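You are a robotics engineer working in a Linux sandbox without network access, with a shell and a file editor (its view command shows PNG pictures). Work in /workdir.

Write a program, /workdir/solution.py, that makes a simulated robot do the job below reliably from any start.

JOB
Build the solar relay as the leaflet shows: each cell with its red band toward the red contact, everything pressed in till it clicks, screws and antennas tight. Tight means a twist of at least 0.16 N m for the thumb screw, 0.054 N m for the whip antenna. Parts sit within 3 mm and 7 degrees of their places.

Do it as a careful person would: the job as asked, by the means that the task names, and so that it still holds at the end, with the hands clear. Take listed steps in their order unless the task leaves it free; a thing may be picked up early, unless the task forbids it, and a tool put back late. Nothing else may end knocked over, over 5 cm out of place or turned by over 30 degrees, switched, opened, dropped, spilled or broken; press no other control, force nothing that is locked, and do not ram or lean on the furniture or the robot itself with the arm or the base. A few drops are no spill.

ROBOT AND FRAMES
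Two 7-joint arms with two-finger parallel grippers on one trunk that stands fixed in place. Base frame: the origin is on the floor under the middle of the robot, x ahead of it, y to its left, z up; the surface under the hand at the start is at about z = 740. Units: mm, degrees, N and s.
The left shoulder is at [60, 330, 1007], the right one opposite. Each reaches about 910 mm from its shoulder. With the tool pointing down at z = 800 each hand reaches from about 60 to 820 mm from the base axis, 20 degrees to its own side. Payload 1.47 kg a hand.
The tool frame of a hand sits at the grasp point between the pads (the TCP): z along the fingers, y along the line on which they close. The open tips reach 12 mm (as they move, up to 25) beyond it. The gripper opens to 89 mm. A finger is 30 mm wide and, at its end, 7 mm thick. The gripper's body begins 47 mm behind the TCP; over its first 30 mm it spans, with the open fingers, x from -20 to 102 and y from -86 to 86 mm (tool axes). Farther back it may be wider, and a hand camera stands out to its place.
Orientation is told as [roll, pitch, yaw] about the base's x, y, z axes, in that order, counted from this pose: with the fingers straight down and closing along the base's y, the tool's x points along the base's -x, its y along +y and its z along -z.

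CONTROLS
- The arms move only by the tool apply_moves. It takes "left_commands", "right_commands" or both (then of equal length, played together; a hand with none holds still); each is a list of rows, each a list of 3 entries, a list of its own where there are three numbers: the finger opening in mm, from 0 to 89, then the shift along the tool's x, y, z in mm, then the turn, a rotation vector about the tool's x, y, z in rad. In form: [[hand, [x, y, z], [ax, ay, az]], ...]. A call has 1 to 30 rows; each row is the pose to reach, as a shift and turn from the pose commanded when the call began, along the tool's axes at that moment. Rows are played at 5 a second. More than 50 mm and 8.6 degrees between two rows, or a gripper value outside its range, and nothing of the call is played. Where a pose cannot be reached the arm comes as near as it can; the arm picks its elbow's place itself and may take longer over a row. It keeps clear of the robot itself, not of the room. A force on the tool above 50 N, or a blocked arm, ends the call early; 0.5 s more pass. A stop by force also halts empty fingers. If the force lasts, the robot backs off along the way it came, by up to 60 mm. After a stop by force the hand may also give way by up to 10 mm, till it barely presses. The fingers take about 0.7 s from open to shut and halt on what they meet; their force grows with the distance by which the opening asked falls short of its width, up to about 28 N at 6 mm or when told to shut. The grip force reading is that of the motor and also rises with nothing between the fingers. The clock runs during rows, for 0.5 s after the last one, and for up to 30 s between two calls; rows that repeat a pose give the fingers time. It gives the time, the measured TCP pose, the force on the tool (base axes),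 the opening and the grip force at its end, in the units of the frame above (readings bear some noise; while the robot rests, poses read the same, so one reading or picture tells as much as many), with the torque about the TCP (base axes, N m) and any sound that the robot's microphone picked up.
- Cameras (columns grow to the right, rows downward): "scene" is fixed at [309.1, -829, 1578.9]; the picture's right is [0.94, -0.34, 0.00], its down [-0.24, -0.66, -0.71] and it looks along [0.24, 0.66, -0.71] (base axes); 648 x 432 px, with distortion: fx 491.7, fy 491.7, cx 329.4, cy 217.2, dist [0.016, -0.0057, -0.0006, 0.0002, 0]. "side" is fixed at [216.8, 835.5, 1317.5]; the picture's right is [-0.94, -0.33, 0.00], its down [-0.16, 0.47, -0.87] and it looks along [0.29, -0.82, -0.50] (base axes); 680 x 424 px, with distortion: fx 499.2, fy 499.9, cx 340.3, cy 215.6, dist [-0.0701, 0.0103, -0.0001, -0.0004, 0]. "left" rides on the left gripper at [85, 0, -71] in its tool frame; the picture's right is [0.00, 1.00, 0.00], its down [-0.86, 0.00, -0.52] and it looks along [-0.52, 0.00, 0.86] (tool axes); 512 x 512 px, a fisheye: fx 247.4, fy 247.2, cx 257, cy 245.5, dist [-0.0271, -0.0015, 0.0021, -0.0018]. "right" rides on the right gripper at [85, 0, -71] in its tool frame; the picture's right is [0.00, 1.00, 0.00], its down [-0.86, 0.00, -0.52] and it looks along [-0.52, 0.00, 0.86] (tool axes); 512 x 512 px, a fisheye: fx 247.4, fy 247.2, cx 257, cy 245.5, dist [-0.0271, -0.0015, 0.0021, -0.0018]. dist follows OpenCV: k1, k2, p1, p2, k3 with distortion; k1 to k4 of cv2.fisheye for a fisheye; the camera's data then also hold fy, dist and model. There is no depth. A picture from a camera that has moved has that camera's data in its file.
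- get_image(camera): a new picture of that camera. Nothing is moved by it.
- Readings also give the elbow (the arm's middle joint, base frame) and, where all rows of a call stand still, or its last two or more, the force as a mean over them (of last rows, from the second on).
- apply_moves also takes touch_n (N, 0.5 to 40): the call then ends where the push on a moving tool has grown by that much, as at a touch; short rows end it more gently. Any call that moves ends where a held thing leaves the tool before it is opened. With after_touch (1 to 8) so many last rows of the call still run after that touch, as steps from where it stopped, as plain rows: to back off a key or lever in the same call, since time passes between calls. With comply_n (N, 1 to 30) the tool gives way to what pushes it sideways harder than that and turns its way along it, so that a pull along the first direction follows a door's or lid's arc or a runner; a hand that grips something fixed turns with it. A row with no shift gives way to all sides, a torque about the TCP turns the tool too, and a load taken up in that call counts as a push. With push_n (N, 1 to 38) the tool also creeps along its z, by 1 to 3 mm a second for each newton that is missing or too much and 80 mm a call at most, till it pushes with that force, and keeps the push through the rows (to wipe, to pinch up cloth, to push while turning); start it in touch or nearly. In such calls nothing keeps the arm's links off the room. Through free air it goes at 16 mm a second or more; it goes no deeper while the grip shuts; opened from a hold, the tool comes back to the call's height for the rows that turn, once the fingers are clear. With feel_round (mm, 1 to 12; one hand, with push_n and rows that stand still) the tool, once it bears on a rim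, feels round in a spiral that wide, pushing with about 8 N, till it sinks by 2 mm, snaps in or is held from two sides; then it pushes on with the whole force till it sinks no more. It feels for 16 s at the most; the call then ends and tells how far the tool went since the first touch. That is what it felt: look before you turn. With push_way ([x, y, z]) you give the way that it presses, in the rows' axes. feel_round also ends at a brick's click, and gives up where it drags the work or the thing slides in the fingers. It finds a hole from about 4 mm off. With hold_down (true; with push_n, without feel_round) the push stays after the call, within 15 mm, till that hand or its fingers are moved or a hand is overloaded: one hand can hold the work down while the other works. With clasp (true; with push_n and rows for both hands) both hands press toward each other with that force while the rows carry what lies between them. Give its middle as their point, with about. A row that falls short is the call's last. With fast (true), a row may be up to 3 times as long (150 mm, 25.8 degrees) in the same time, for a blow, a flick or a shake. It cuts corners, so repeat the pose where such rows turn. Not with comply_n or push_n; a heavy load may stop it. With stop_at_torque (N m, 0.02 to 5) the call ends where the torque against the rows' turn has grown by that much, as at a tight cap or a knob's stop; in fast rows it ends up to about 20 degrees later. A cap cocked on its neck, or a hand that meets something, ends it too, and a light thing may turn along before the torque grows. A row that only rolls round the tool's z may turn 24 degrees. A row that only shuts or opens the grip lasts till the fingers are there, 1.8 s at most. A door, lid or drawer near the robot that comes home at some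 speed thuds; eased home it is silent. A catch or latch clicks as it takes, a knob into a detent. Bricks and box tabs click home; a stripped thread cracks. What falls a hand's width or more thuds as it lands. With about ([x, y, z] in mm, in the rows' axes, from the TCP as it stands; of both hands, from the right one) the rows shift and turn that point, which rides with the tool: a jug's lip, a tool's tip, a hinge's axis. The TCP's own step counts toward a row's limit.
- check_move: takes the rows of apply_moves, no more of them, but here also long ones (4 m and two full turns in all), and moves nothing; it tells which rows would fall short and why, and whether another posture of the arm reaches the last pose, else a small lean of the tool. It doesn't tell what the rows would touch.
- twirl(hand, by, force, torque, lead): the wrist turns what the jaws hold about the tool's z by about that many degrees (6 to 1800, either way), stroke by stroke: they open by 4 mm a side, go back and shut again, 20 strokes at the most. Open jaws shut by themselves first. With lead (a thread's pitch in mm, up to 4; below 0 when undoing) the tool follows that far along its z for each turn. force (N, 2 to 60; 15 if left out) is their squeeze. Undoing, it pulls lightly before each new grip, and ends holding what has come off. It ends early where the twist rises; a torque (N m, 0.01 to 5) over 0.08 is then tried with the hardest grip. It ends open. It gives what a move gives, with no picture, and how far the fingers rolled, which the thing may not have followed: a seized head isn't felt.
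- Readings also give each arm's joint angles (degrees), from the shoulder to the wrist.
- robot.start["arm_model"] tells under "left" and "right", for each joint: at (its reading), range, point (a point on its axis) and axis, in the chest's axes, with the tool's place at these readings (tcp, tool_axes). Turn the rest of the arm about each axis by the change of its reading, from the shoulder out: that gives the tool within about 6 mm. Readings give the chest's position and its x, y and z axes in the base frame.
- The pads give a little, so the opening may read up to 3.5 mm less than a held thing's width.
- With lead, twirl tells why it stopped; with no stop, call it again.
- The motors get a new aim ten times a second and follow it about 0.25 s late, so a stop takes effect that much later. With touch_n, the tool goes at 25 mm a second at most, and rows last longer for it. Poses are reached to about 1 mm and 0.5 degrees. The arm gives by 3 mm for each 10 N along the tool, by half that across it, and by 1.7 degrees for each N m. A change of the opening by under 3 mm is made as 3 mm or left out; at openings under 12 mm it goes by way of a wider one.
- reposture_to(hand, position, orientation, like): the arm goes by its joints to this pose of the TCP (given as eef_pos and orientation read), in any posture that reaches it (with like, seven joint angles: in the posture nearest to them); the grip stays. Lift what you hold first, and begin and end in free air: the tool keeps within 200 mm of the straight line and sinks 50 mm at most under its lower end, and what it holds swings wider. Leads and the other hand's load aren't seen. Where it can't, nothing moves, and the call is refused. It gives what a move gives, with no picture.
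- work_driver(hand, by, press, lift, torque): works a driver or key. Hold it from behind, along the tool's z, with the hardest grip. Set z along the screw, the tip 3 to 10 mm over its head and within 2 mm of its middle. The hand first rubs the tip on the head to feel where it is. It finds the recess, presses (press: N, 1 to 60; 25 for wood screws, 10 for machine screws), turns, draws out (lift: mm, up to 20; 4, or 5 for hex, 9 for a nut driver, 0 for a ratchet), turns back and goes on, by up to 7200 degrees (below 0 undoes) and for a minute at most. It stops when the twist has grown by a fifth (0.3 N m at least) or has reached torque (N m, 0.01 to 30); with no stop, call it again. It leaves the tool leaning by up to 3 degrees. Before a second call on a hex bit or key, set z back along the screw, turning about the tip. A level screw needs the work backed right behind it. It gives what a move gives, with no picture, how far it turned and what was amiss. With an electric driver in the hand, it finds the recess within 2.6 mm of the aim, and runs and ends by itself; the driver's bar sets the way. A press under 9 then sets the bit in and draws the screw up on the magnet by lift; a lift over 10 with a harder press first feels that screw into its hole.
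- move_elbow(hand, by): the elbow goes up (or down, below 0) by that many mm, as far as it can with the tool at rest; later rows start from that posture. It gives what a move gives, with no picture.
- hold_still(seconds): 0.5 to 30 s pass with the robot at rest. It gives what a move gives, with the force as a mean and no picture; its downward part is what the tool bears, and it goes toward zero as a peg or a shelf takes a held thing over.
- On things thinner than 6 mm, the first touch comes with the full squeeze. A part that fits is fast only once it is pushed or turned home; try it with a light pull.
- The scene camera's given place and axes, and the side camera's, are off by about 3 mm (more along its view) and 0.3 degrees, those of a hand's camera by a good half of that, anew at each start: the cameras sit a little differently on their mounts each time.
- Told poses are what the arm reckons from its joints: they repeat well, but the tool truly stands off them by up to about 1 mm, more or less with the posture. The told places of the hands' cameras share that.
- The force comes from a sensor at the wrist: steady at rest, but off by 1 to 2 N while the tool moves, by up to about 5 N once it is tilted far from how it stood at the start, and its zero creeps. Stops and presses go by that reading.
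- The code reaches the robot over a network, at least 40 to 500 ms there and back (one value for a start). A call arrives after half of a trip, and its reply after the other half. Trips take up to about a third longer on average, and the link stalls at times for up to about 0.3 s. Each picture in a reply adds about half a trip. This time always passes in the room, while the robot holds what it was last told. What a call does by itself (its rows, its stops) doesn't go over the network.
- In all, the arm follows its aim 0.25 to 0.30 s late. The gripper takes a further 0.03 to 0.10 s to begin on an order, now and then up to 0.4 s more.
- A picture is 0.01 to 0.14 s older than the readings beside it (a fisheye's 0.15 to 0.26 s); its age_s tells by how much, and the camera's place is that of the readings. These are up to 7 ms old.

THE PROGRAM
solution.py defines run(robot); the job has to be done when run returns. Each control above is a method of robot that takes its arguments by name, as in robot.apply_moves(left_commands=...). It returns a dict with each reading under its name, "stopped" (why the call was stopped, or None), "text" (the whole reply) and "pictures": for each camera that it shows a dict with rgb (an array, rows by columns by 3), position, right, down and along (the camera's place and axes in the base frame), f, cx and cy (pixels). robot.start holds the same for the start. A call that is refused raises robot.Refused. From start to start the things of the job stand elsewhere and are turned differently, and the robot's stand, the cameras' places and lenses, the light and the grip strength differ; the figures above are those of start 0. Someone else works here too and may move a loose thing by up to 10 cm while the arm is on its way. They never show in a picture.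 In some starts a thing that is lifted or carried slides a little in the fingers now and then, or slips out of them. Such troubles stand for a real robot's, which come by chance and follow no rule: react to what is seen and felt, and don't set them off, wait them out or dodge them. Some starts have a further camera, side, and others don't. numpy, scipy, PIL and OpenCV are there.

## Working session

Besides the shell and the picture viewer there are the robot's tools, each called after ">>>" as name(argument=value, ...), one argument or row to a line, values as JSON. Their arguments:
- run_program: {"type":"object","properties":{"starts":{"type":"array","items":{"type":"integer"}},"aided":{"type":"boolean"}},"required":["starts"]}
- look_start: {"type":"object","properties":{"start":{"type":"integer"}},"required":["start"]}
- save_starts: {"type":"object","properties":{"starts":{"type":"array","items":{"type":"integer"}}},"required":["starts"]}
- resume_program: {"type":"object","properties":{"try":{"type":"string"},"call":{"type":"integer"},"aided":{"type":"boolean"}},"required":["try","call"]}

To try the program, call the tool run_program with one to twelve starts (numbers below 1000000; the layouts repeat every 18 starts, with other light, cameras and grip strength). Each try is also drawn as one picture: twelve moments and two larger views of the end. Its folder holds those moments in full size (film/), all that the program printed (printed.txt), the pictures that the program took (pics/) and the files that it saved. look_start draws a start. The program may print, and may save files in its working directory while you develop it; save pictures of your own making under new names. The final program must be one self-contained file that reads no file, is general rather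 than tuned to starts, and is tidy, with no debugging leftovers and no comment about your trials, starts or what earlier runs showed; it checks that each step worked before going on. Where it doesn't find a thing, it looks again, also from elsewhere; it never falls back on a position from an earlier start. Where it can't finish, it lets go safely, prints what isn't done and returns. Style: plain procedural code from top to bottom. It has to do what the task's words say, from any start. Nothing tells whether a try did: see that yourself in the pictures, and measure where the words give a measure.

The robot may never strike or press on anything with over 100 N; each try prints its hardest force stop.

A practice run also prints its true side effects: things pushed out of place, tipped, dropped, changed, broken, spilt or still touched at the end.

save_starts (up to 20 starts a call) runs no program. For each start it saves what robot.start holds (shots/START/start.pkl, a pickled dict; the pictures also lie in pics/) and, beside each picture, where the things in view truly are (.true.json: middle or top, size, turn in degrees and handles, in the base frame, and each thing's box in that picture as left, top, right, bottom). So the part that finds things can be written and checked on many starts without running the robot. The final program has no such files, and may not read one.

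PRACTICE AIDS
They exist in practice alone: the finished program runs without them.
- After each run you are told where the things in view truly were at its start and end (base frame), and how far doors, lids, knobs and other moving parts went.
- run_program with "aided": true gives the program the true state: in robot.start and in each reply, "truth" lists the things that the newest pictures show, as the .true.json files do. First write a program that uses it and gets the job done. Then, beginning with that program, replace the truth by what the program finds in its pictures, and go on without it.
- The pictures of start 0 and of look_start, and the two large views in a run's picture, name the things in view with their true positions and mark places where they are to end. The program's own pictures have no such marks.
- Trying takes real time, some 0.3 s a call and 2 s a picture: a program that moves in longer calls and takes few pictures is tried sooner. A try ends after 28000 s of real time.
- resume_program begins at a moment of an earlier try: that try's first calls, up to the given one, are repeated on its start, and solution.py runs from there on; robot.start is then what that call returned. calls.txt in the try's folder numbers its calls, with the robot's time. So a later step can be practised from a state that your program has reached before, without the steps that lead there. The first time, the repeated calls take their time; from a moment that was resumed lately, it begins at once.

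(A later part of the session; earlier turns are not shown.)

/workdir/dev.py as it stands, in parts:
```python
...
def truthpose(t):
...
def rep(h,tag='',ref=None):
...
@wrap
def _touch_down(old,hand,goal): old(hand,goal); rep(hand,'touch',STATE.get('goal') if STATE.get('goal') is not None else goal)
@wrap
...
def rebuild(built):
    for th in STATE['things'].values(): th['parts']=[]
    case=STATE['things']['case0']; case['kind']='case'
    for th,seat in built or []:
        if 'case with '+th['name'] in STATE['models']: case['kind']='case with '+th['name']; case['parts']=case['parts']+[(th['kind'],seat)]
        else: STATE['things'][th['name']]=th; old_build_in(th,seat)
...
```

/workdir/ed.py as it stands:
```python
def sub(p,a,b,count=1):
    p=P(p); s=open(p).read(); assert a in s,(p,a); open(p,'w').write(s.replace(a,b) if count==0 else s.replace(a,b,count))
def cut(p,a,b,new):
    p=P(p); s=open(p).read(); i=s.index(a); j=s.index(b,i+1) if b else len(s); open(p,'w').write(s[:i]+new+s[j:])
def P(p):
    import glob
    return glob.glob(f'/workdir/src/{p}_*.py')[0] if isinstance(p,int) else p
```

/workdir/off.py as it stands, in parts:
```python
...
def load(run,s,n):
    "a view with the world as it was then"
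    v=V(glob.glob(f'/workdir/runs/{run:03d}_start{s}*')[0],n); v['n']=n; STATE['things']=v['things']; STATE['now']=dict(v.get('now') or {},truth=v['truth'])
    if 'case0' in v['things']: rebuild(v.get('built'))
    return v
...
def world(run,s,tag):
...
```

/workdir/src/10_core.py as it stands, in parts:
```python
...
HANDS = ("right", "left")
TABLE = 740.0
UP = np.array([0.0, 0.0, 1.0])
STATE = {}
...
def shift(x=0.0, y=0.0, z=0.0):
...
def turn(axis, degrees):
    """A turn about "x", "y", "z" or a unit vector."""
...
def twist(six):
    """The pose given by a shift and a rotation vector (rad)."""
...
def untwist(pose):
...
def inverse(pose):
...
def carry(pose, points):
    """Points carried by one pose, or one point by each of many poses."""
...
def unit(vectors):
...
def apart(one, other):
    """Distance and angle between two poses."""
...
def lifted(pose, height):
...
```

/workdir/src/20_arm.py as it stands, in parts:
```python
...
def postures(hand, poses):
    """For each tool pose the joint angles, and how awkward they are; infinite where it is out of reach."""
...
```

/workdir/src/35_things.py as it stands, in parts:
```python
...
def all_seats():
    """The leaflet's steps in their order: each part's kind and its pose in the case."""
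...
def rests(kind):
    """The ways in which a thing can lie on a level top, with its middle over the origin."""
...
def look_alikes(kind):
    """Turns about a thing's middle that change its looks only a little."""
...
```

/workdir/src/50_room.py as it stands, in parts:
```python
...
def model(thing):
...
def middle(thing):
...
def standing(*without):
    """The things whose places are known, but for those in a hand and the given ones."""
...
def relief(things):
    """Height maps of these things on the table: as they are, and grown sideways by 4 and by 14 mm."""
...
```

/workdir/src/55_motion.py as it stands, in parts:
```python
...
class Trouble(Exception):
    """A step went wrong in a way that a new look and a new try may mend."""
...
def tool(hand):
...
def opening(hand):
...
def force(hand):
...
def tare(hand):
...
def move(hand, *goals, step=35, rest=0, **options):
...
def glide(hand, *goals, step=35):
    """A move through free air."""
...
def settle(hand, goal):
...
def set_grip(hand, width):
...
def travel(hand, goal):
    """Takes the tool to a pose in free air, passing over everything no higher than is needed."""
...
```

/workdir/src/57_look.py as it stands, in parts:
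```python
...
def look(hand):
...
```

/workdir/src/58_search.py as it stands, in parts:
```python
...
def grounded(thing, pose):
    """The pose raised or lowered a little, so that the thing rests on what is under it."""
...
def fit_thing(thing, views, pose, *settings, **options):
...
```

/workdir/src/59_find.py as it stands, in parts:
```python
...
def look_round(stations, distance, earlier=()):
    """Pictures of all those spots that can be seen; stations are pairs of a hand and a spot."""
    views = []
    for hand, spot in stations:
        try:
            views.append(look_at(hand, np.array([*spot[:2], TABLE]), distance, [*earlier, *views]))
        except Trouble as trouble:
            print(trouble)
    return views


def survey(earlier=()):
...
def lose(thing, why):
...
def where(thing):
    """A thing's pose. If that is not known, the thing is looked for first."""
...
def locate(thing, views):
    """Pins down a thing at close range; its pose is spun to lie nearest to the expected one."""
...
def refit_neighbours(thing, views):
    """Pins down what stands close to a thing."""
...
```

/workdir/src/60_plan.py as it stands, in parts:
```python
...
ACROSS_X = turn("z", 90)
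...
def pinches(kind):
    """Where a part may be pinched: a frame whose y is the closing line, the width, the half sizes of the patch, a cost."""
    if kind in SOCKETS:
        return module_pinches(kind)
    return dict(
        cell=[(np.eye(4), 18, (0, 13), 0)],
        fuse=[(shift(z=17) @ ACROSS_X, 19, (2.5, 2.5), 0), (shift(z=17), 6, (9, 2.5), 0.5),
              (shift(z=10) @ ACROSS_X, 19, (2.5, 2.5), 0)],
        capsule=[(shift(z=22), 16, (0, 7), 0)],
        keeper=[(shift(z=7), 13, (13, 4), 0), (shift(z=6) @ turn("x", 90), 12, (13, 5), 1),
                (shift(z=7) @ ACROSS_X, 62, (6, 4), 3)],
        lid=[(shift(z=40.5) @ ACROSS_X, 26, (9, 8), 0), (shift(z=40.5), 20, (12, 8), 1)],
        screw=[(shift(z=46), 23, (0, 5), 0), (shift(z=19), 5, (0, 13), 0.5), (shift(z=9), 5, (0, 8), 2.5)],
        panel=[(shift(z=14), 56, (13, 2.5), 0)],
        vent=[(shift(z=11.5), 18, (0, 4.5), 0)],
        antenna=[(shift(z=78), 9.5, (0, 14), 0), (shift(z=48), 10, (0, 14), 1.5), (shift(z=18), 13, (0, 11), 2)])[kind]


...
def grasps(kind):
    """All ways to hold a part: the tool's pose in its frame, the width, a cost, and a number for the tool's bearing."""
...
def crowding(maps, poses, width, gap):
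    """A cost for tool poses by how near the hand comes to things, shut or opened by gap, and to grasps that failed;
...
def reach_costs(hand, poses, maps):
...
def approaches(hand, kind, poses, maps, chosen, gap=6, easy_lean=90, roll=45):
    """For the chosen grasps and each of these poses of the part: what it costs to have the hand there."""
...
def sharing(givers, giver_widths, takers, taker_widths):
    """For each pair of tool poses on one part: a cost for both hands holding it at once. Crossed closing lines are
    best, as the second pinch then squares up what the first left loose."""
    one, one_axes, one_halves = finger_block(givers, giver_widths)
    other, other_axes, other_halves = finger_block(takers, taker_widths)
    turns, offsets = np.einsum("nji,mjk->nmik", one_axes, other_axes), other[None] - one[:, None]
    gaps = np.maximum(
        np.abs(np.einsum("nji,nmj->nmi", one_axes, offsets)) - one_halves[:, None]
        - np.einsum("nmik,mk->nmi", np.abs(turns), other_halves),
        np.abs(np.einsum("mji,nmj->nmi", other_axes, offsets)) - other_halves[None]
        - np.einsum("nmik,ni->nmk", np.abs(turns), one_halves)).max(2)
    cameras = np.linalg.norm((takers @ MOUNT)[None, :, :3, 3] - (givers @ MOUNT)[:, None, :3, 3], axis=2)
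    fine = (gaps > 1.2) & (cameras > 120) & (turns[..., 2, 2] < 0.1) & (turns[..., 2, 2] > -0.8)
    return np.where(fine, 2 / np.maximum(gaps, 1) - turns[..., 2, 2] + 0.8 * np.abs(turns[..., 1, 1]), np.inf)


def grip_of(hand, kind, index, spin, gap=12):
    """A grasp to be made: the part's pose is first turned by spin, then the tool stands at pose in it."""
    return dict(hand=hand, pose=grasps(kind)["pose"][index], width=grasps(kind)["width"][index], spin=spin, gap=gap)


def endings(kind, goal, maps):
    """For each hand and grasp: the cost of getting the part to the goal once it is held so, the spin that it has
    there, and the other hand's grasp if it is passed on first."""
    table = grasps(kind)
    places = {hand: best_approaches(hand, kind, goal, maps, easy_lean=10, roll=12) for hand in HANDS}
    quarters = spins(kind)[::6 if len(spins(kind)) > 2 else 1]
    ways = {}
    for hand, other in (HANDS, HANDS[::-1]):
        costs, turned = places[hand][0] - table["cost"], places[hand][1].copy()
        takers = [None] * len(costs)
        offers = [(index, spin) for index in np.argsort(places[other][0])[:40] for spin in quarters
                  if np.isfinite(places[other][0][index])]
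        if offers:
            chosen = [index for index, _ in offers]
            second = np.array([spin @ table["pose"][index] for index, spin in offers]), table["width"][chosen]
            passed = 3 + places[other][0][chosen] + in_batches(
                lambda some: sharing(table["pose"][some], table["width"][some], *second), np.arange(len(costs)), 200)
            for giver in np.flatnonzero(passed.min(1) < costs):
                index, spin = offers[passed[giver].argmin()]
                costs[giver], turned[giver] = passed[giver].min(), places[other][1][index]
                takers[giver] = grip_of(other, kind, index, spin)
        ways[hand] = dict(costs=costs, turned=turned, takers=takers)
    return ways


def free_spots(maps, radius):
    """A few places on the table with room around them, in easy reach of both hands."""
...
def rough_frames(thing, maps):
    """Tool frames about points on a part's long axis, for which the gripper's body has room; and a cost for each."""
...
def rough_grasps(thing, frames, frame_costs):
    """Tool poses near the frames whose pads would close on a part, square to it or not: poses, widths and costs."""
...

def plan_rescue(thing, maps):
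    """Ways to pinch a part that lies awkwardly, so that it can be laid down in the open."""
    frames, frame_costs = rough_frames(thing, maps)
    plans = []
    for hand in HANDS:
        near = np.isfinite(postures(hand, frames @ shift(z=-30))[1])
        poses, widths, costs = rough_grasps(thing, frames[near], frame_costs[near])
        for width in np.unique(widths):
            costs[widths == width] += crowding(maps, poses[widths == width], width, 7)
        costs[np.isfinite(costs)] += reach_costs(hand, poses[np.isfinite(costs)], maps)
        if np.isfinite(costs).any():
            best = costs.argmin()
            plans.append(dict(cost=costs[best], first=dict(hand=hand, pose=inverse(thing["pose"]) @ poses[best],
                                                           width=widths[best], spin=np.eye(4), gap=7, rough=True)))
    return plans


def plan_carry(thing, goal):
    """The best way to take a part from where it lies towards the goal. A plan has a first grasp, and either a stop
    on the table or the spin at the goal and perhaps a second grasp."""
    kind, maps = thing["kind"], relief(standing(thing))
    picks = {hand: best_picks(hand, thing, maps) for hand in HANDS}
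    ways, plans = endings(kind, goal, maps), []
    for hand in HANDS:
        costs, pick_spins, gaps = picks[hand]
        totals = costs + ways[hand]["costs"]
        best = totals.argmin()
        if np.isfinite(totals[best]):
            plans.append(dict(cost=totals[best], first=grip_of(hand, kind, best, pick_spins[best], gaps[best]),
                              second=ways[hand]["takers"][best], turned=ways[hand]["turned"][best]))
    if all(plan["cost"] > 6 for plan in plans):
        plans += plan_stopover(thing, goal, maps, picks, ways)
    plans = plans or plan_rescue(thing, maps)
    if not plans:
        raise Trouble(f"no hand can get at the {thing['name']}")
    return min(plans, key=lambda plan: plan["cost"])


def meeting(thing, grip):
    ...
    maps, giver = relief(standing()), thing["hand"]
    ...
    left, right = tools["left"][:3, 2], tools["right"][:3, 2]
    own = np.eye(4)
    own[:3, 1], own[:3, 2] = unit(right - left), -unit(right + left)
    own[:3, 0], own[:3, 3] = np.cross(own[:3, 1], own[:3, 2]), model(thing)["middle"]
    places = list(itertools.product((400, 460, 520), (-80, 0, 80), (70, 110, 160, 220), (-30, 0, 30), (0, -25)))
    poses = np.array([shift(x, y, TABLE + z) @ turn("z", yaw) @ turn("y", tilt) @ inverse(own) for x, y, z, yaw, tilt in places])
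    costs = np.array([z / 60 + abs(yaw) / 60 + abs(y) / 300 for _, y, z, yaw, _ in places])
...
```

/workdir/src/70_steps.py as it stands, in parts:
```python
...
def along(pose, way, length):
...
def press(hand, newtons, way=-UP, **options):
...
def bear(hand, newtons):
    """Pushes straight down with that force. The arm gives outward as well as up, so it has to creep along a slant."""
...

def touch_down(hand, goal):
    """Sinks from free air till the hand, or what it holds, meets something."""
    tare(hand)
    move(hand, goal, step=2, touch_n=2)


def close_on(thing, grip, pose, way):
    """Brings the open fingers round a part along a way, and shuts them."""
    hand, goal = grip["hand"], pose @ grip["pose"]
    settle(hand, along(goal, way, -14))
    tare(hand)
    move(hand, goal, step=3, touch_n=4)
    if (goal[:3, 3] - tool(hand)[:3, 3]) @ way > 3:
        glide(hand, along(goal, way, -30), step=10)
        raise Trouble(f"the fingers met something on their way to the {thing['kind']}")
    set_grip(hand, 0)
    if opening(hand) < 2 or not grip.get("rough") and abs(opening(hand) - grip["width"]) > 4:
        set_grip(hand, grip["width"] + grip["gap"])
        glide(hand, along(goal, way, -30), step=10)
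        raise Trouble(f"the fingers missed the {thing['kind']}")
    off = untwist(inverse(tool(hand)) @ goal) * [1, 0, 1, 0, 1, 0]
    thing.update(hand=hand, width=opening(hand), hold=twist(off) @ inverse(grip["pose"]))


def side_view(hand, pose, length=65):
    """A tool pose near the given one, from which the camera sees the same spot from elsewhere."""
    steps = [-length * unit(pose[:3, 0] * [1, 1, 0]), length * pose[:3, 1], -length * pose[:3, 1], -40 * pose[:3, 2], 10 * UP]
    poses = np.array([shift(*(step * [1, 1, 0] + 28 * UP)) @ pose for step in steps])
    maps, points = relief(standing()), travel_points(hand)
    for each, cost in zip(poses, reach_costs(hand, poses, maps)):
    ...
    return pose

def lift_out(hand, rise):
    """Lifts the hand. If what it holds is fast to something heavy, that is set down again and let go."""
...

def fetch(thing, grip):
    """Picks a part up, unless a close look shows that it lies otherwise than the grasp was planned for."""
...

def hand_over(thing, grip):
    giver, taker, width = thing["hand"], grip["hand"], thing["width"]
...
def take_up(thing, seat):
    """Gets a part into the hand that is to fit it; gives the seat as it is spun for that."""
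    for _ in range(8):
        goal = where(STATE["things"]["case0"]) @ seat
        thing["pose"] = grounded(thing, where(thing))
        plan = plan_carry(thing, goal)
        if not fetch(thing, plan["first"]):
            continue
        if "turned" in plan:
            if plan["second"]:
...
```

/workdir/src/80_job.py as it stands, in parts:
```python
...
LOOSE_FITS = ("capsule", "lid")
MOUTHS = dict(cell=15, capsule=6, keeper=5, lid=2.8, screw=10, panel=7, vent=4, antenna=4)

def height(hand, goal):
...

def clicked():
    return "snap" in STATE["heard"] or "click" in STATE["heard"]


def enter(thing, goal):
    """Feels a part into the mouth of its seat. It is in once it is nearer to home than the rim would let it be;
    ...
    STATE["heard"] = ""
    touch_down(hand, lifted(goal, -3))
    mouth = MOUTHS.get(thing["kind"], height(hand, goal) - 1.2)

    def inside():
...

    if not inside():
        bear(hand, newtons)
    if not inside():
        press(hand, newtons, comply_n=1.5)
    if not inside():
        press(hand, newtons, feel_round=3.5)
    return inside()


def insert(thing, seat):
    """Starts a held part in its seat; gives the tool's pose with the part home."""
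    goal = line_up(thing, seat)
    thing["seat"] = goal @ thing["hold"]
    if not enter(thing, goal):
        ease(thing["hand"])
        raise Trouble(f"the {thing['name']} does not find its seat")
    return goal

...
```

```bash
cd /workdir && cat > t10.py <<'E'
from ed import *
cut(70,'def close_on','def side_view','''def close_on(thing, grip, pose, way):
    """Brings the open fingers round a part along a way, and shuts them."""
    hand, goal = grip["hand"], pose @ grip["pose"]
    settle(hand, along(goal, way, -14))
    tare(hand)
    move(hand, goal, step=3, touch_n=4)
    if (goal[:3, 3] - tool(hand)[:3, 3]) @ way > 3 + grip["slack"]:
        glide(hand, along(goal, way, -30), step=10)
        raise Trouble(f"the fingers met something on their way to the {thing['kind']}")
    set_grip(hand, 0)
    width = opening(hand)
    if width < 2 or not grip["rough"] and abs(width - grip["width"]) > 4:
        set_grip(hand, grip["width"] + grip["gap"])
        glide(hand, along(goal, way, -30), step=10)
        if width < 2 and thing["hand"] is None:
            thing["misses"].append(middle(thing))
            lose(thing, "is not between the fingers")
        raise Trouble(f"the fingers missed the {thing['kind']}")
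    off = untwist(inverse(tool(hand)) @ goal) * [1, 0, 1, 0, 1, 0]
    thing.update(hand=hand, width=width, hold=twist(off) @ inverse(grip["pose"]))


''')
cut(70,'def fetch','def hand_over','''def fetch(thing, grip, views):
    """Picks a part up, unless a close look shows that it lies otherwise than the grasp was planned for.
    The new views are added to those from earlier approaches."""
    hand, planned = grip["hand"], thing["pose"] @ grip["spin"]
    thing["pose"], aim = planned, planned @ grip["pose"]
    way = unit(aim[2, 1] * aim[:3, 1] - UP)
    STATE["failed"].append(aim)
    set_grip(hand, grip["width"] + grip["gap"])
    travel(hand, side_view(hand, along(aim, way, -40)))
    views.append(look(hand))
    glide(hand, along(aim, way, -40))
    views.append(look(hand))
    refit_neighbours(thing, views[-2:])
    thing["pose"] = grounded(thing, locate(thing, views))
    goal, maps = (thing["pose"] @ grip["pose"])[None], relief(standing(thing))
    length, angle = apart(aim, goal[0])
    room = crowding(maps, lifted(goal, 0.7 + grip["slack"]), grip["width"], grip["gap"])
    if length > 8 or angle > 12 or np.isinf(room + postures(hand, goal)[1]):
        if len(views) < 6 or math.dist(middle(thing), carry(planned, model(thing)["middle"])) > 6:
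            STATE["failed"].pop()
            return False
        thing["pose"] = planned
    close_on(thing, grip, thing["pose"], way)
    lift_out(hand, 22)
    STATE["failed"].pop()
    return True


''')
sub(70,'''    for _ in range(8):
        goal = where(STATE["things"]["case0"]) @ seat
        thing["pose"] = grounded(thing, where(thing))
        plan = plan_carry(thing, goal)
        if not fetch(thing, plan["first"]):
            continue
''','''    views = []
    for _ in range(8):
        goal = where(STATE["things"]["case0"]) @ seat
        thing["pose"] = grounded(thing, where(thing))
        plan = plan_carry(thing, goal)
        if not fetch(thing, plan["first"], views):
            continue
        views = []
''')
sub(60,'''    return dict(hand=hand, pose=grasps(kind)["pose"][index], width=grasps(kind)["width"][index], spin=spin, gap=gap)''',
'''    return dict(hand=hand, pose=grasps(kind)["pose"][index], width=grasps(kind)["width"][index], spin=spin, gap=gap,
                rough=False, slack=0)''')
cut(60,'def plan_rescue','def plan_carry','''def plan_rescue(thing, maps):
    """Ways to pinch a part that lies awkwardly, so that it can be laid down in the open. If there is no room for
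    the fingers, they may come to rest on what is beside the part, some slack short of their aim."""
    frames, frame_costs = rough_frames(thing, maps)
    plans = []
    for hand in HANDS:
        near = np.isfinite(postures(hand, frames @ shift(z=-30))[1])
        poses, widths, pinch_costs = rough_grasps(thing, frames[near], frame_costs[near])
        for slack in (0, 2, 5):
            costs = pinch_costs + 1.5 * slack
            for width in np.unique(widths):
                costs[widths == width] += crowding(maps, lifted(poses[widths == width], slack), width, 7)
            costs[np.isfinite(costs)] += reach_costs(hand, poses[np.isfinite(costs)], maps)
            if np.isfinite(costs).any():
                best = costs.argmin()
                grip = dict(hand=hand, pose=inverse(thing["pose"]) @ poses[best], width=widths[best], spin=np.eye(4),
                            gap=7, rough=True, slack=slack)
                plans.append(dict(cost=costs[best], first=grip))
    return plans


''')
sub(80,'screw=10,','screw=28,')
sub(80,'''    touch_down(hand, lifted(goal, -3))
    mouth =''','''    if not touch_down(hand, lifted(goal, -3)) and thing["kind"] not in LOOSE_FITS:
        return False
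    mouth =''')
sub(70,'''    """Sinks from free air till the hand, or what it holds, meets something."""
    tare(hand)
    move(hand, goal, step=2, touch_n=2)''','''    """Sinks from free air till the hand, or what it holds, meets something; tells whether it did."""
    tare(hand)
    return bool(move(hand, goal, step=2, touch_n=2)["stopped"]) or force(hand)[2] > 1.5 or clicked()''')
sub(80,'''def clicked():
    return "snap" in STATE["heard"] or "click" in STATE["heard"]


''','')
sub(70,'def touch_down','''def clicked():
    return "snap" in STATE["heard"] or "click" in STATE["heard"]


def touch_down''')
sub('dev.py',"def _touch_down(old,hand,goal): old(hand,goal); rep(hand,'touch',STATE.get('goal') if STATE.get('goal') is not None else goal)","def _touch_down(old,hand,goal): r=old(hand,goal); rep(hand,'touch' if r else 'NO touch',STATE.get('goal') if STATE.get('goal') is not None else goal); return r")
sub('off.py',"    if 'case0' in v['things']: rebuild","    for t in v['things'].values(): t.setdefault('misses',[])\n    if 'case0' in v['things']: rebuild")
sub('dev.py',"for th in STATE['things'].values(): th['parts']=[]","for th in STATE['things'].values(): th['parts']=[]; th.setdefault('misses',[])")
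E
python t10.py; grep -h -A1 'over lean' runs/02[89]_*/printed.txt | grep touch | awk '{gsub(/[\[\]]/,""); if ($4<-1.5) print}' | head -20; grep -h "stopped" runs/029_start20/printed.txt | head -3
```

```text
   touch 0 -0.7 -1.9 F -0.4 -0.3 0.1 open 9.6 t 1841.7
   touch 0.6 -0.8 -2.9 F 0 0 0 open 5.9 t 336.3
     >> twirl fingers rolled: 1029.0 strokes: 8 stopped: the twist at the wrist rose to the torque asked for
     >> twirl fingers rolled: 1.0 strokes: 2 stopped: the twist at the wrist rose to the torque asked for
     >> twirl fingers rolled: 2.0 strokes: 2 stopped: the twist at the wrist rose to the torque asked for
```

```bash
cd /workdir && grep -v '^$' runs/029_start17/printed.txt | awk '/^antenna0/{p=1} /^antenna1/{p=0} p' | cut -c1-150 | head -48; grep -v '^$' runs/029_start27/printed.txt | awk '/^position/{p=1} /^charger/{p=0} p' | cut -c1-150 | head -30; grep -B12 'no clear way' runs/029_start27/printed.txt | cut -c1-150
```

```text
antenna0 right cost 1.7 lean 10 w 9.5 at [718.5 -621.2 792.5]  t 1539.8 call 576 cpu 218
   search #118 antenna0 1.05 [-0.3 -0.4 1 -0.5 -0.5 -1.2] up [0 0 1] 
   shut 9.6 [-0.1 0 0.8] F [0.3 0.3 0.4] open 9.6 t 1563.5
   hold #119 [-3 -0.1 0 0 1.8 0] 
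   case #119 [-0.2 -0.3 1.7 0.3 0.3 -0.1] ERR [1.2 2 3.3] 1 tilt 0
   hold #120 [-0.3 -0.1 0.4 0 0.1 0] 
   case #120 [0.1 0.2 -1.2 0.3 0 0] ERR [1.2 1.9 2.1] 1 tilt 0
   over lean 12 [0.5 0.2 8.8] F [0.3 0.1 -0.1] open 9.6 t 1578.5
   touch [0.3 0.7 3.6] F [0 -0.1 0.3] open 9.6 t 1580.5
   press 4 comply_n [0.6 0.2 3.6] F [0.9 0.1 3.3] open 9.6 t 1582.9
   case #121 [-0.1 -0.1 -0.3 -0.2 0.1 0] ERR [1.2 1.9 1.8] 1 tilt 0
     >> twirl fingers rolled: 0.0 strokes: 0 stopped: the jaws are shut, and hold nothing
   twirled [-6.6 -3.1 1.4] F [-0.2 -0.1 0.1] open 0.0 t 1592.7
Trouble: the antenna0 does not get tight
   search #123 antenna0 1.45 [774.2 -371.7 747.1] up [0 1 0] 
antenna0 right cost 12.9 lean 9 w 13.0 at [774.2 -371.7 746.4] STOP t 1601.9 call 610 cpu 223
   search #125 antenna0 1.19 [-0.5 1.2 -2.1 -1.1 0.5 -1.3] up [0 1 0] 
antenna0 right cost 19.3 lean 28 w 13.0 at [773.6 -370.4 746.3] STOP t 1617.1 call 616 cpu 226
   search #127 antenna0 1.40 [-0.1 -0.6 -1.1 0.9 -0.4 0.4] up [0 1 0] 
   shut 13.9 [-1.2 0.5 0.8] F [0.1 -0.1 2.8] open 13.9 t 1640.9
   hold #128 [0 0.1 0 0 0 0] 
   touch [-0.1 0.6 3.5] F [0 -0.2 0.1] open 13.9 t 1658.1
antenna0 left cost 5.7 lean 1 w 10.0 at [360 -50 746.4] PASS t 1661.1 call 635 cpu 228
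   search #130 antenna0 1.37 [-1.2 -1.4 -1.4 0.2 0.1 -0.8] up [0 1 0] 
   shut 13.6 [-0.5 0.2 0.1] F [-0.1 0 0.2] open 13.6 t 1685.2
   pass #132 [-3.2 0 -3.1 0 -1.6 -0.4] 
   shut 9.3 [0.1 0 -0.3] F [0.1 0.1 0.1] open 9.3 t 1708.9
   hold #133 [0 0.1 -1.9 0 0 0] 
   case #133 [0.4 0.7 -0.3 0.3 -0.2 0.1] ERR [0.8 1.3 1.5] 1 tilt 0
   hold #134 [0 0 0 0 0 0] 
   case #134 [-0.1 0.1 -0.2 0.1 -0.2 0] ERR [1 1.3 1.3] 1 tilt 0
   over lean 1 [0.4 0.5 8.8] F [0.7 -0.1 -0.1] open 9.3 t 1727.0
   touch [0.5 0.5 4.4] F [-0.4 0.2 0.6] open 9.3 t 1728.9
   press 5  [-1.1 -0.4 1] F [3.3 -1.8 2.6] open 9.3 t 1731.4
   press 4 comply_n [-1 -0.4 0.9] F [1.1 -1 3.3] open 9.3 t 1733.8
   case #135 [0.8 -0.6 0 0.1 0 -0.1] ERR [1.3 2 1.3] 1 tilt 0
     >> twirl fingers rolled: 1019.0 strokes: 8 stopped: the twist at the wrist rose to the torque asked for
   twirled [-0.2 0.8 -1.2] F [0 -0.1 0.7] open 15.1 t 1802.5
   seen #136 
position0 left cost 3.0 lean 10 w 17 at [779.9 150.6 749.3]  t 120.3 call 50 cpu 77
   search #19 position0 1.24 [-0.4 0.8 -0.4 0 0.1 -0.3] up [0 0 1] ERR [-0.5 0.4 -0.1] 1 tilt 0
   shut 17.2 [0.1 0.3 -0.4] F [0.2 0.7 0.2] open 17.2 t 142.5
   hold #20 [-1 0 0.8 0 -2.5 0] ERR [-1.2 0.7 0.5] 2 tilt 0
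   case #20 [1 0.6 -0.3 0.2 -0.3 0] ERR [-1.2 -1.1 0.4] 0 tilt 0
   hold #21 [0 0 0.1 0 0 0] ERR [-1 -0.1 0.7] 0 tilt 3
   case #21 [-0.1 0.3 0.7 0.4 0 0.1] ERR [-1 -1.2 1.1] 1 tilt 0
   over lean 7 [-0.4 0.1 10.3] F [-0.3 0.2 -0.2] open 16.7 t 156.0
   touch [-0.1 -0.1 5.3] F [0.1 0 0.2] open 16.7 t 157.9
   press 11  [-0.2 0.3 5.4] F [0.6 -0.2 11.8] open 16.7 t 160.1
   press 12 comply_n [-0.2 0.3 5.3] F [0.7 -0.3 11.8] open 16.7 t 162.3
     >> apply_moves the left tool went since the first touch: [-10.0, -1.0, -1.3]
   press 12 feel_round [-10.1 -0.8 4.3] F [4.4 -4.4 5.6] open 16.7 t 173.1
   press 1  [-9.8 -1.1 4.8] F [1.2 -0.4 1.8] open 16.7 t 175.2
Trouble: the position0 does not find its seat
   touch [-76.8 203.7 -10.2] F [0.3 0.2 1.2] open 16.7 t 183.1
   search #23 position0 1.47 [360.4 -6.9 748.3] up [0 0 1] ERR [0.4 -0.9 -0.7] 0 tilt 0
position0 left cost 0.8 lean 0 w 17 at [360.4 -6.9 749.3]  t 195.1 call 84 cpu 82
   search #25 position0 1.70 [-0.3 0.1 0.2 0.1 -0.1 0.2] up [0 0 1] ERR [0.1 -0.8 0.5] 0 tilt 0
   shut 17.2 [-1 0.2 0] F [-0.3 0.1 0.1] open 17.2 t 217.5
   hold #26 [0 0 -0.3 0 0 0] ERR [0.2 -0.7 -0.7] 1 tilt 1
   case #26 [9.6 2.6 -1.3 -0.6 0 -0.5] ERR [0.3 0 -0.2] 0 tilt 0
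   hold #27 [0 0 -1.2 0 0 0] ERR [-0.1 -0.1 0.8] 1 tilt 1
   case #27 [0 -0.1 0.1 -0.1 0 0] ERR [0.3 0.1 -0.1] 0 tilt 0
   over lean 0 [0.1 -0.1 10.9] F [0 -0.3 -0.2] open 16.7 t 229.8
   touch [0.2 -0.7 9.4] F [-0.3 -0.3 -0.3] open 16.7 t 231.2
   press 11  [-0.3 -0.3 7.2] F [1.5 -1.8 10.8] open 16.7 t 233.4
   press 20  [-0.3 0 5.6] F [-0.7 1.2 20.6] open 16.7 t 235.6
   press 25  [-0.5 0.5 4.8] F [1 -2.3 26.6] open 16.7 t 237.8
     >> apply_moves heard: snap
   press 4 comply_n [-1.7 2.4 4.3] F [-0.8 0.7 3.6] open 22.4 t 840.0
   case #89 [0.9 -3.8 0.9 0.2 0.1 0.9] ERR [0.2 -0.6 0.8] 0 tilt 0
     >> twirl fingers rolled: 1090.0 strokes: 7
   twirled [0 0.1 2.9] F [-0.4 -0.1 0.3] open 34.8 t 918.5
     >> twirl fingers rolled: 1080.0 strokes: 7
   twirled [-1.4 -0.5 3.2] F [-0.3 0 0.1] open 34.3 t 987.0
     >> twirl fingers rolled: 11.0 strokes: 2 stopped: the twist at the wrist rose to the torque asked for
   twirled [-1.7 -0.5 3.6] F [-0.6 -0.2 0.1] open 34.1 t 1006.9
   seen #90 ERR [-0.1 1.9 1.6] 3 tilt 0
screw1 right cost 7.9 lean 10 w 5 at [723.8 -577.4 751.4] PASS t 1008.7 call 433 cpu 194
   search #92 screw1 1.41 [-0.3 0.6 -2 -0.1 0 -0.8] up [0 1 0] ERR [-0.5 0.2 -1.6] 0 tilt 90
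   shut 4.8 [-0.4 0.4 -0.2] F [-0.4 0.3 -0.2] open 4.8 t 1026.2
Trouble: there is no clear way
```

```bash
cd /workdir && for k in antenna screw; do echo $k; for f in runs/02[689]_*/printed.txt; do grep -v '^$' $f | awk -v k=$k '/^[a-z]+[0-9] (left|right)/{p=($1 ~ k)} p&&/over lean/{if(s)print s; s="L" $3; q=1} p&&q&&/^   (touch|press)/{t=$0; gsub(/^[^\[]*\[/,"",t); gsub(/\].*/,"",t); split(t,a," "); s=s " " ($0~/feel/?"f":$0~/comply/?"c":$0~/touch/?"t":"p") a[3]} /twirl|Trouble/{if(q&&/Trouble|nothing/)s=s" BAD"; q=0} END{if(s)print s}'; done | paste -sd'|' | fold -w 4000; done
```

```text
antenna
L1 t5.9 p1.4 c1.4|L1 t4.5 p0.2 c0.2|L1 t2.8 c-0.1|L1 t0.5 c-0.4|L2 t6.4 p2.1 c2.1|L0 t5.4 p2.1 c2 p2.1|L2 t1.8 c1.8|L1 t5.2 p1.3 c1.3|L0 t2.7 c0.1|L1 t0.6 c0.6|L1 t5.1 p1.8 c1.8|L0 t5.1 p1.5 c1.5 p1.5|L1 t0.3 c0.3|L1 t5 p3.2 c0 p0|L1 t2 c1.9|L1 t1.1 c1.1|L1 t3.3 c-0.8|L1 t3.8 c0.6|L1 t1.7 c1.7|L1 t4.1 p1.3 c1.3|L12 t3.6 c3.6 BAD|L1 t4.4 p1 c0.9|L10 t-1.9 c-1.9|L0 t4.5 p1.4 c1.4|L0 t5.1 p1.6 c1.6|L13 t6.5 p2.2 c2.2|L10 t4 c0.4 p0.4|L0 t5.7 p1.6 c1.6|L1 t4.1 p0.1 c0.1|L1 t5.5 p1.6 c1.6|L9 t5.8 p1.6 c1.6
screw
L10 t4.2 c4.2 BAD|L8 t9.7 c3.6 BAD|L0 t5.6 c5.6|L0 t4.5 c4.5|L5 t32.1 p21.8 c20.1 f10 c5.8|L0 t2.9 c2.9|L0 t35.8 p25.2 c14.1 c10.7|L0 t33.5 p26.6 c16 c3.5|L0 t2.4 c2.5|L5 t33.6 p26.4 c18.8 c18.3|L0 t3.7 c3.7|L0 t5.6 c5.6|L0 t5.5 c3.7|L0 t5.6 c5.6|L6 t32.4 p25.5 c17.4 c14.8|L1 t23.7 p18.5 c11.4|L1 t34.4 p34.3 c34.4 f27.9|L0 t29.9 p29.5 c29.4 f21.2 BAD|L0 t36.7 p36.7 c36.7 f25.9|L0 t24.7 p24.6 c24.5 f17.3 c16.2 BAD|L1 t3.1 c1.4|L0 t33.3 p27.9 c18.1 c6.9|L0 t3.3 c3.3|L0 t33.3 p25.3 c16.8 c5.7|L1 t32.9 p24.5 c12 c3.5|L10 t4.9 c4.9|L0 t4.6 c4.6|L10 t4.5 c4.5|L0 t4.2 c4.2|L0 t3.1 c3.1|L0 t4.3 c4.3|L10 t5 c5|L5 t35.1 p34.9 c34.9 f12.3 BAD|L11 t34 p26.6 c17.4 f4.3 c4.3|L0 t6.1 c6.2|L0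 t35.8 p25 c14 f3.8 c3.8|L0 t6.6 c6.6
```

```bash
cd /workdir && cat > hs.sh <<'E'
#!/bin/bash
# hs.sh 'runglob' kinds... : heights while inserting
g=$1; shift
for k in "$@"; do echo $k; for f in runs/${g}_*/printed.txt; do grep -v '^$' $f | awk -v k=$k '/^[a-z]+[0-9] (left|right)/{p=($1 ~ k)} p&&/over lean/{if(s)print s; s=""; q=1} p&&q&&/heard: snap/{s=s "*"} p&&q&&/^   (touch|press|NO touch)/&&!/press 1 /{t=$0; gsub(/^[^\[]*\[/,"",t); gsub(/\].*/,"",t); split(t,a," "); s=s ($0~/feel/?" f":$0~/comply/?" c":$0~/NO/?"N":$0~/touch/?"":" ") a[3]} /twirl|Trouble/{if(q&&/Trouble|nothing/)s=s" BAD"; q=0} END{if(s)print s}'; done | paste -sd'|'; done
E
chmod +x hs.sh; ./hs.sh '02[89]' 'radio|position|charger|sensor' fuse keeper panel vent
```

```text
radio|position|charger|sensor
9 6.5* 2.1|7.9 5.5 3.5* 0.4 BAD|7.2 5.2 3.2* 0.2|6.6 4.9 3.1* -1.2|6.5 5.6 c5.2 4.4 2.9* -0.7|7.2 4.7 2.8* -0.9|8.6 6.2 4.4* 0.6 BAD|6.8 5.2 3.7* -0.5|7.6 4.6* 0.6|5.9 4* -0.5|6.6 4.2* -0.5|8.8 6.4* 1.4|8 6.6 4.4 3.8* 0.4|4.1 2.6 0.6* -3|7.5 6.2 4.3* 0.5|6.6 4.9 3.3* -1.2|6.2 4.3 2.4* -1.5|7.3 5.1 3.4* -0.4|5.5 3.4 1.6* -1.8|7.2 5.5 3.9* -0.1 BAD|7.5 5.6 3.8* 0.2|6.1 4.3 2.2* -1 BAD|8.9 7.2 5 4.5* 0.8|7.1 5* 0 BAD|7.6 5.8 5.3 3.6* -0.5|8 5.6 4.2* 0.1|6.5 4.8 3.3* -0.5|8 6.3 4.9* 0.7|6.5 4.9 3.2* -13.7|6.8 4.3* -0.1|8.6 6.7 4.7* 1.2|4.5 3 1 0.2* -3|6.5 6.6 c6.5 f4.8 4.1 2.4* -1.4|9.6 8.1 7 5.8* 1.7|7.9 5.9 5.3 3.7* -0.1|6.3 4.6 3.1 2* -1.5|7.6 6.2 5.7* 0.2|8.2 6.9 4.9* 1.3|7.5 5.6 3.7 3* -0.3|7.6 5.9 4.5* 1.3 BAD|8.8 6.8 5* 1.1|7.7 5.4 3.3* 0.3|7.7 5.6 3.8* -0.5|7.7 6 4.5* 0 BAD|6 4.2 2.7 1.3* -2.5|7.6 5.4 3.9* -0.14.4|7.9 5.5 4.3 3.1* -0.5|6.2 4.6 2.8* -0.9 BAD|8.2 6.3 4.5* 0.7|7.7 5.8 3.9* 0.2|8.8 6.1 4.4* 0.75.5|7.7 5.3 3.9* 0 BAD|8.4 6.2* 0.94.8|7.3 5.9* 1.6|6.5 4.4 1.8* -1.1|7.7 5.8 5.4 3.4* -0.6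 BAD|7 5.2 3.2* -0.2|5.3 5.4 c5.3 f4.3 BAD|9.4 7.2 5.6 4.8* 1.1|6.8 4.9 3.5 2.6* -1|6.1 4.4 2.8* -1.1|8 5.7 4 3.2* -0.8|8.3 6 4.4* 0|7.4 5 3.5* -0.8|7.8 5.8 3.6* 0.7
fuse
7.3 4.2* -0.4|7.7 3.3* -0.3|7.4 5.9 3.6* -4.7|6.4 2.9* -1.2|6 3.2* -1.1 BAD|8.9 6.8* 2.8 2.6 BAD|8.6 7.1* 1.6|8.5 5.1* 0.6|7.9 5.7* 1.5|-2.9 -13-7.7 -8 -8.2 -8.3 -8.4 BAD|6.4 3.1* -1 BAD|7.4 5.7* 1.6 1.6|7.4 5.4* 0.1 BAD|6.2 3.2* -0.5 BAD|7.9 6* 1.7|6.7 3.8* -0.1
keeper
1.9* 0.8|7 2.1* 1.2|8.1 2* 1.1|6.5 1.4 1.2* 0.3|0.9* -0.3|2.1 1.5* 0.6|3.6* 0.6|2.4 1.8* 0.7|7.4 2.4 2.2* 1.3|2.5* 1.1|7.3 1.7* 0.6|2* 0.6 BAD|7.4 1.4* 0.5|0.6 -0.2* -0.8|1.8 1.1* 0.3|7 2.2* 0.9|7.1 1.9 1.6* 0.5|7.5 2.1 1.6* 0.5|3.8 1.2* 0.5|1.2 0.7* -0.4|3.2* 0.4|7.4 1.1 0.6* -0.4|1.1* -0.5 BAD|6.3 0.8* -0.4 BAD|5.6 2.1* 0.8|0.2 -0.1* -0.9|0.7 0.2* -0.8|8.2 2.1 0.8* -0.7
panel
10.3 4.3 3.5* 2|3.7 2.5* 1.4|7.6 2.9* 1.7|9.8 4 3.5 2.6* -1.9|6.7 3.1* 1.5|8.7 3.4* 2.2|7.2 2.9 2* 0.7|5.2 4.7* 3.4|10.2 3.6 3.1* 2.4 BAD|4.4* 1.8|9 3.3 2.7 1.5* -1.9|5.7 3.7* 2.3|9.7 3.8 3.4* 2.2
vent
2.1* 0.8|2.6 2.1* 0.3|5.7 2.1* 1|4.2 0.7* -0.5|2.4 1.9* 0.7|3.1* 1.8|5.1 2.4 2* 0.7|2.1 1.5* -0.4|2 1.5* -1.2 BAD|2.3 1.8* -0.5 -0.6|1.9 1.1* -1.6|4.9 1.5* 0.6|4.1 0.4 0.2* -0.9
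```

```bash
cd /workdir && cat > t10.py <<'E'
from ed import *
sub(80,'screw=28,','screw=10,'); sub(80,'antenna=4)','antenna=3)')
cut(80,'''    if not inside():
        bear(hand, newtons)''','def insert','''    if not inside():
        bear(hand, newtons)
    felt = False
    for _ in range(6):
        if inside():
            break
        before = height(hand, goal)
        press(hand, newtons, comply_n=1.5)
        if height(hand, goal) > before - 1 and not inside():
            if felt:
                break
            felt = True
            press(hand, newtons, feel_round=3.5)
    return inside()


''')
E
python t10.py; cat > t10.py <<'E'
from off import *
import re
rows=[]
for run in (28,29):
  for d in sorted(glob.glob(f'runs/{run:03d}_start*')):
    s=int(d.split('start')[1])
    for l in open(d+'/printed.txt'):
        m=re.match(r'\s+search #(\d+) (keeper\d) ',l)
        if not m or int(m[1])<13 or 'tilt 0' not in l: continue
        n=int(m[1]); vs=[load(run,s,n-1),load(run,s,n)]; th=STATE['things'][m[2]]
        if th['pose'] is None: continue
        c=[t for t in vs[-1]['truth'] if t['name']=='cell keeper']; t=min(c,key=lambda t:np.linalg.norm(middle(th)-t['centre']))
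        if np.linalg.norm(middle(th)-t['centre'])>10: continue
        P=truthpose(t); centre=shift(*model(th)['middle']); P=fit_thing(th,vs,P,[3,3,1.5,.7,.7,6],(5,3.5,2.5,1.5))[0]
        f=[fit_thing(th,vs,P@centre@dd@inverse(centre),[3,3,1.5,.7,.7,6],(5,3.5,2.5,1.5))[1] for dd in look_alikes('keeper')]
        rows.append(np.array(f[1:])-f[0])
print(np.array(rows).T.round(3))
E
OMP_NUM_THREADS=1 python t10.py
```

```text
[[-0.276 -0.225 -0.26  -0.304 -0.244 -0.219 -0.344 -0.246 -0.227 -0.275
  -0.239 -0.2   -0.311 -0.198 -0.11  -0.211 -0.329 -0.199 -0.315 -0.271
  -0.309 -0.171 -0.339 -0.209 -0.353 -0.296 -0.191  0.005 -0.286 -0.349
  -0.326 -0.146 -0.279 -0.31  -0.285 -0.056 -0.067]
 [-0.022 -0.019 -0.021 -0.021 -0.029 -0.02  -0.022 -0.021 -0.018 -0.021
  -0.022 -0.018 -0.02  -0.019 -0.027 -0.018 -0.026 -0.018 -0.024 -0.023
  -0.022 -0.035 -0.023 -0.026 -0.02  -0.022 -0.02  -0.008 -0.012 -0.013
  -0.025 -0.018 -0.021 -0.022 -0.021 -0.018 -0.02 ]
 [-0.336 -0.224 -0.258 -0.304 -0.246 -0.218 -0.333 -0.245 -0.226 -0.275
  -0.237 -0.199 -0.312 -0.198 -0.122 -0.208 -0.329 -0.199 -0.31  -0.27
  -0.316 -0.171 -0.331 -0.205 -0.336 -0.296 -0.192  0.004 -0.285 -0.339
  -0.328 -0.142 -0.259 -0.309 -0.288 -0.038 -0.05 ]]
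```

```bash
cd /workdir && cat > t10.py <<'E'
from off import *
seats=all_seats()
for step in map(int,sys.argv[1:]):
    world(29,20,f'step{step}'); kind,seat=seats[step]
    th=next(t for t in STATE['things'].values() if t['kind']==kind)
    spot=free_spots(relief(standing(th)),model(th)['radius'])[0]
    for k,rest in enumerate(rests(kind)):
        out=[]
        for yaw in (20,):
            th['pose']=shift(*spot,TABLE)@turn('z',yaw)@rest; chainn=''
            for hop in range(5):
                try: p=old_plan_carry(th,STATE['things']['case0']['pose']@seat)
                except Trouble: chainn+=' NONE'; break
                chainn+=f" {p['cost']:.0f}{'R' if p['first']['rough'] else 'S' if 'stop' in p else 'P' if p['second'] else ''}"
                if 'stop' not in p: break
                th['pose']=p['stop']; chainn+=f"({p['stop'][2,2]:.1f})"
            out.append(chainn)
        print(kind,rest[2,:3].round(1),out,flush=True)
E
export OMP_NUM_THREADS=1; (python t10.py 0 4 7 9 14 > o0.txt &  python t10.py 2 3 12 15 16 > o1.txt; wait); cat o0.txt o1.txt
```

```text
radio [0. 0. 1.] [' 1']
radio [0.  0.6 0.8] [' 2']
radio [ 0.  -0.6  0.8] [' 2']
radio [ 0.  0. -1.] [' 17P']
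radio [ 0.   0.7 -0.7] [' 12S(0.8) 1']
radio [ 0.  -0.8 -0.6] [' 11S(0.8) 1']
radio [-0.9  0.  -0.5] [' 66S(-0.5) 66S(-0.5) 66S(-0.5) 66S(-0.5) 66S(-0.5)']
radio [ 0.9  0.  -0.5] [' 20P']
fuse [0. 1. 0.] [' 9P']
capsule [0. 0. 1.] [' 1']
capsule [0. 1. 0.] [' 6P']
keeper [0. 0. 1.] [' 1']
keeper [0. 1. 0.] [' 57S(0.0) 57S(0.0) 57S(0.0) 57S(0.0) 57S(0.0)']
keeper [ 0.  0. -1.] [' 79S(-1.0) 79S(-1.0) 79S(-1.0) 79S(-1.0) 79S(-1.0)']
panel [0. 0. 1.] [' 2']
panel [ 0.  0. -1.] [' 80S(-1.0) 80S(-1.0) 80S(-1.0) 80S(-1.0) 80S(-1.0)']
charger [0. 0. 1.] [' 1']
charger [0.  0.6 0.8] [' 2']
charger [ 0.  -0.6  0.8] [' 1']
charger [ 0.  0. -1.] [' 68S(-0.5) 66S(-0.5) 66S(-0.5) 66S(-0.5) 66S(-0.5)']
charger [ 0.   0.7 -0.7] [' 12S(0.8) 1']
charger [ 0.  -0.8 -0.6] [' 12S(0.8) 1']
charger [-0.9  0.  -0.5] [' 66S(-0.5) 66S(-0.5) 66S(-0.5) 66S(-0.5) 66S(-0.5)']
charger [ 0.9  0.  -0.5] [' 66S(-0.5) 66S(-0.5) 66S(-0.5) 66S(-0.5) 66S(-0.5)']
sensor [0. 0. 1.] [' 1']
sensor [0.  0.6 0.8] [' 2']
sensor [ 0.  -0.6  0.8] [' 2']
sensor [ 0.  0. -1.] [' 68S(-0.5) 66S(-0.5) 66S(-0.5) 66S(-0.5) 66S(-0.5)']
sensor [ 0.   0.7 -0.7] [' 12S(0.8) 1']
sensor [ 0.  -0.8 -0.6] [' 9S(0.8) 1']
sensor [-0.9  0.  -0.5] [' 66S(-0.5) 66S(-0.5) 66S(-0.5) 66S(-0.5) 66S(-0.5)']
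sensor [ 0.9  0.  -0.5] [' 66S(-0.5) 66S(-0.5) 66S(-0.5) 66S(-0.5) 66S(-0.5)']
screw [0. 1. 0.] [' 4P']
screw [0.  1.  0.2] [' 6P']
screw [ 0.  0. -1.] [' 7P']
vent [0. 0. 1.] [' 1']
vent [0. 1. 0.] [' 16']
vent [ 0.  0. -1.] [' 78S(-1.0) 78S(-1.0) 78S(-1.0) 78S(-1.0) 78S(-1.0)']
antenna [0. 0. 1.] [' 1']
antenna [ 0.  1. -0.] [' 6P']
```

```bash
cd /workdir && for f in runs/02[0-9]_*/printed.txt runs/01[2-9]_*/printed.txt; do grep -v '^$' $f | awk -v f=$(echo $f|cut -d/ -f2) '/left the tool/{how=$2} /slipped out/{p=1; n=$3} p&&/search/{u=$0; sub(/.*up /,"",u); print f,n,how,u; p=0}'; done | cut -c1-120
```

```text
026_start12 cell1 apply_moves [0 1 0] ERR [0.5 -0.8 1.1] 1 tilt 14
026_start6 vent0 apply_moves [0 0 1] ERR [-0.1 -0.2 0.8] 0 tilt 0
028_start5 charger0 apply_moves [0 -0.6 0.8] ERR [1 0.2 -0.9] 35 tilt 30
028_start5 cell1 apply_moves [0 1 0] ERR [-0.8 -0.7 0.3] 1 tilt 18
028_start5 screw0 reposture_to [0 1 0] ERR [-0.8 0.3 2.1] 32 tilt 80
029_start21 fuse0 apply_moves [0.7 -0.1 -0.7] ERR [-4 2.6 7.9] 91 tilt 133
029_start21 keeper1 reposture_to [0 0 1] ERR [0.4 -0.4 1] 0 tilt 0
```

```bash
cd /workdir && cat > t11.py <<'E'
from ed import *
sub(60,'''                (shift(z=7) @ ACROSS_X, 62, (6, 4), 3)],''','''                (shift(z=7) @ ACROSS_X, 62, (6, 4), 3), (shift(25, 0, 6), 13, (5, 5), 5),
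                (shift(25, 0, 6) @ turn("x", 90), 12, (5, 5), 5)],''')
sub(60,'''panel=[(shift(z=14), 56, (13, 2.5), 0)],''','''panel=[(shift(z=14), 56, (13, 2.5), 0), (shift(z=4), 24, (13, 3.5), 2)],''')
sub(60,'''vent=[(shift(z=11.5), 18, (0, 4.5), 0)],''','''vent=[(shift(z=11.5), 18, (0, 4.5), 0), (shift(z=2.5), 8.5, (0, 2), 2)],''')
sub(60,'''(turns[..., 2, 2] < 0.1) & (turns[..., 2, 2] > -0.8)
    return np.where(fine, 2 / np.maximum(gaps, 1) - turns[..., 2, 2] + 0.8 * np.abs(turns[..., 1, 1]), np.inf)''','''(turns[..., 2, 2] < 0.1)
    costs = 2 / np.maximum(gaps, 1) - turns[..., 2, 2] + 3 * (turns[..., 2, 2] < -0.8) + 0.8 * np.abs(turns[..., 1, 1])
    return np.where(fine, costs, np.inf)''')
sub(60,'''    own = np.eye(4)
    own[:3, 1], own[:3, 2] = unit(right - left), -unit(right + left)
    own[:3, 0], own[:3, 3] = np.cross(own[:3, 1], own[:3, 2]), model(thing)["middle"]
    places = list(itertools.product((400, 460, 520), (-80, 0, 80), (70, 110, 160, 220), (-30, 0, 30), (0, -25)))
''','''    facing_each_other = left @ right < -0.8
    own = np.eye(4)
    own[:3, 1] = unit(right - left)
    own[:3, 0] = unit(np.cross(own[:3, 1], tools["left"][:3, 0] if facing_each_other else -right - left))
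    own[:3, 2], own[:3, 3] = np.cross(own[:3, 0], own[:3, 1]), model(thing)["middle"]
    tilts = range(0, 360, 45) if facing_each_other else (0, -25)
    places = list(itertools.product((400, 460, 520), (-80, 0, 80), (70, 110, 160, 220), (-30, 0, 30), tilts))
''')
sub(60,'''np.argsort(places[other][0])[:40] for spin''','''np.argsort(places[other][0])[:60] for spin''')
E
python t11.py; export OMP_NUM_THREADS=1; (python t10.py 0 1 9 14 > o0.txt &  python t10.py 2 3 15 > o1.txt; wait); cat o0.txt o1.txt | grep -v "\[' [12]'\]"
```

```text
radio [ 0.  0. -1.] [' 10P']
radio [ 0.   0.7 -0.7] [' 12S(0.8) 1']
radio [ 0.  -0.8 -0.6] [' 11S(0.8) 1']
radio [-0.9  0.  -0.5] [' 12P']
radio [ 0.9  0.  -0.5] [' 12P']
position [ 0.  0. -1.] [' 11P']
position [ 0.   0.7 -0.7] [' 16P']
position [ 0.  -0.8 -0.6] [' 9S(0.8) 1']
position [-0.9  0.  -0.5] [' 13P']
position [ 0.9  0.  -0.5] [' 13P']
keeper [0. 1. 0.] [' 11P']
keeper [ 0.  0. -1.] [' 16P']
panel [ 0.  0. -1.] [' 11P']
charger [ 0.  0. -1.] [' 10P']
charger [ 0.   0.7 -0.7] [' 12S(0.8) 1']
charger [ 0.  -0.8 -0.6] [' 12S(0.8) 1']
charger [-0.9  0.  -0.5] [' 13P']
charger [ 0.9  0.  -0.5] [' 13P']
sensor [ 0.  0. -1.] [' 11P']
sensor [ 0.   0.7 -0.7] [' 12S(0.8) 1']
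sensor [ 0.  -0.8 -0.6] [' 9S(0.8) 1']
sensor [-0.9  0.  -0.5] [' 13P']
sensor [ 0.9  0.  -0.5] [' 13P']
vent [0. 1. 0.] [' 16']
vent [ 0.  0. -1.] [' 12P']
```

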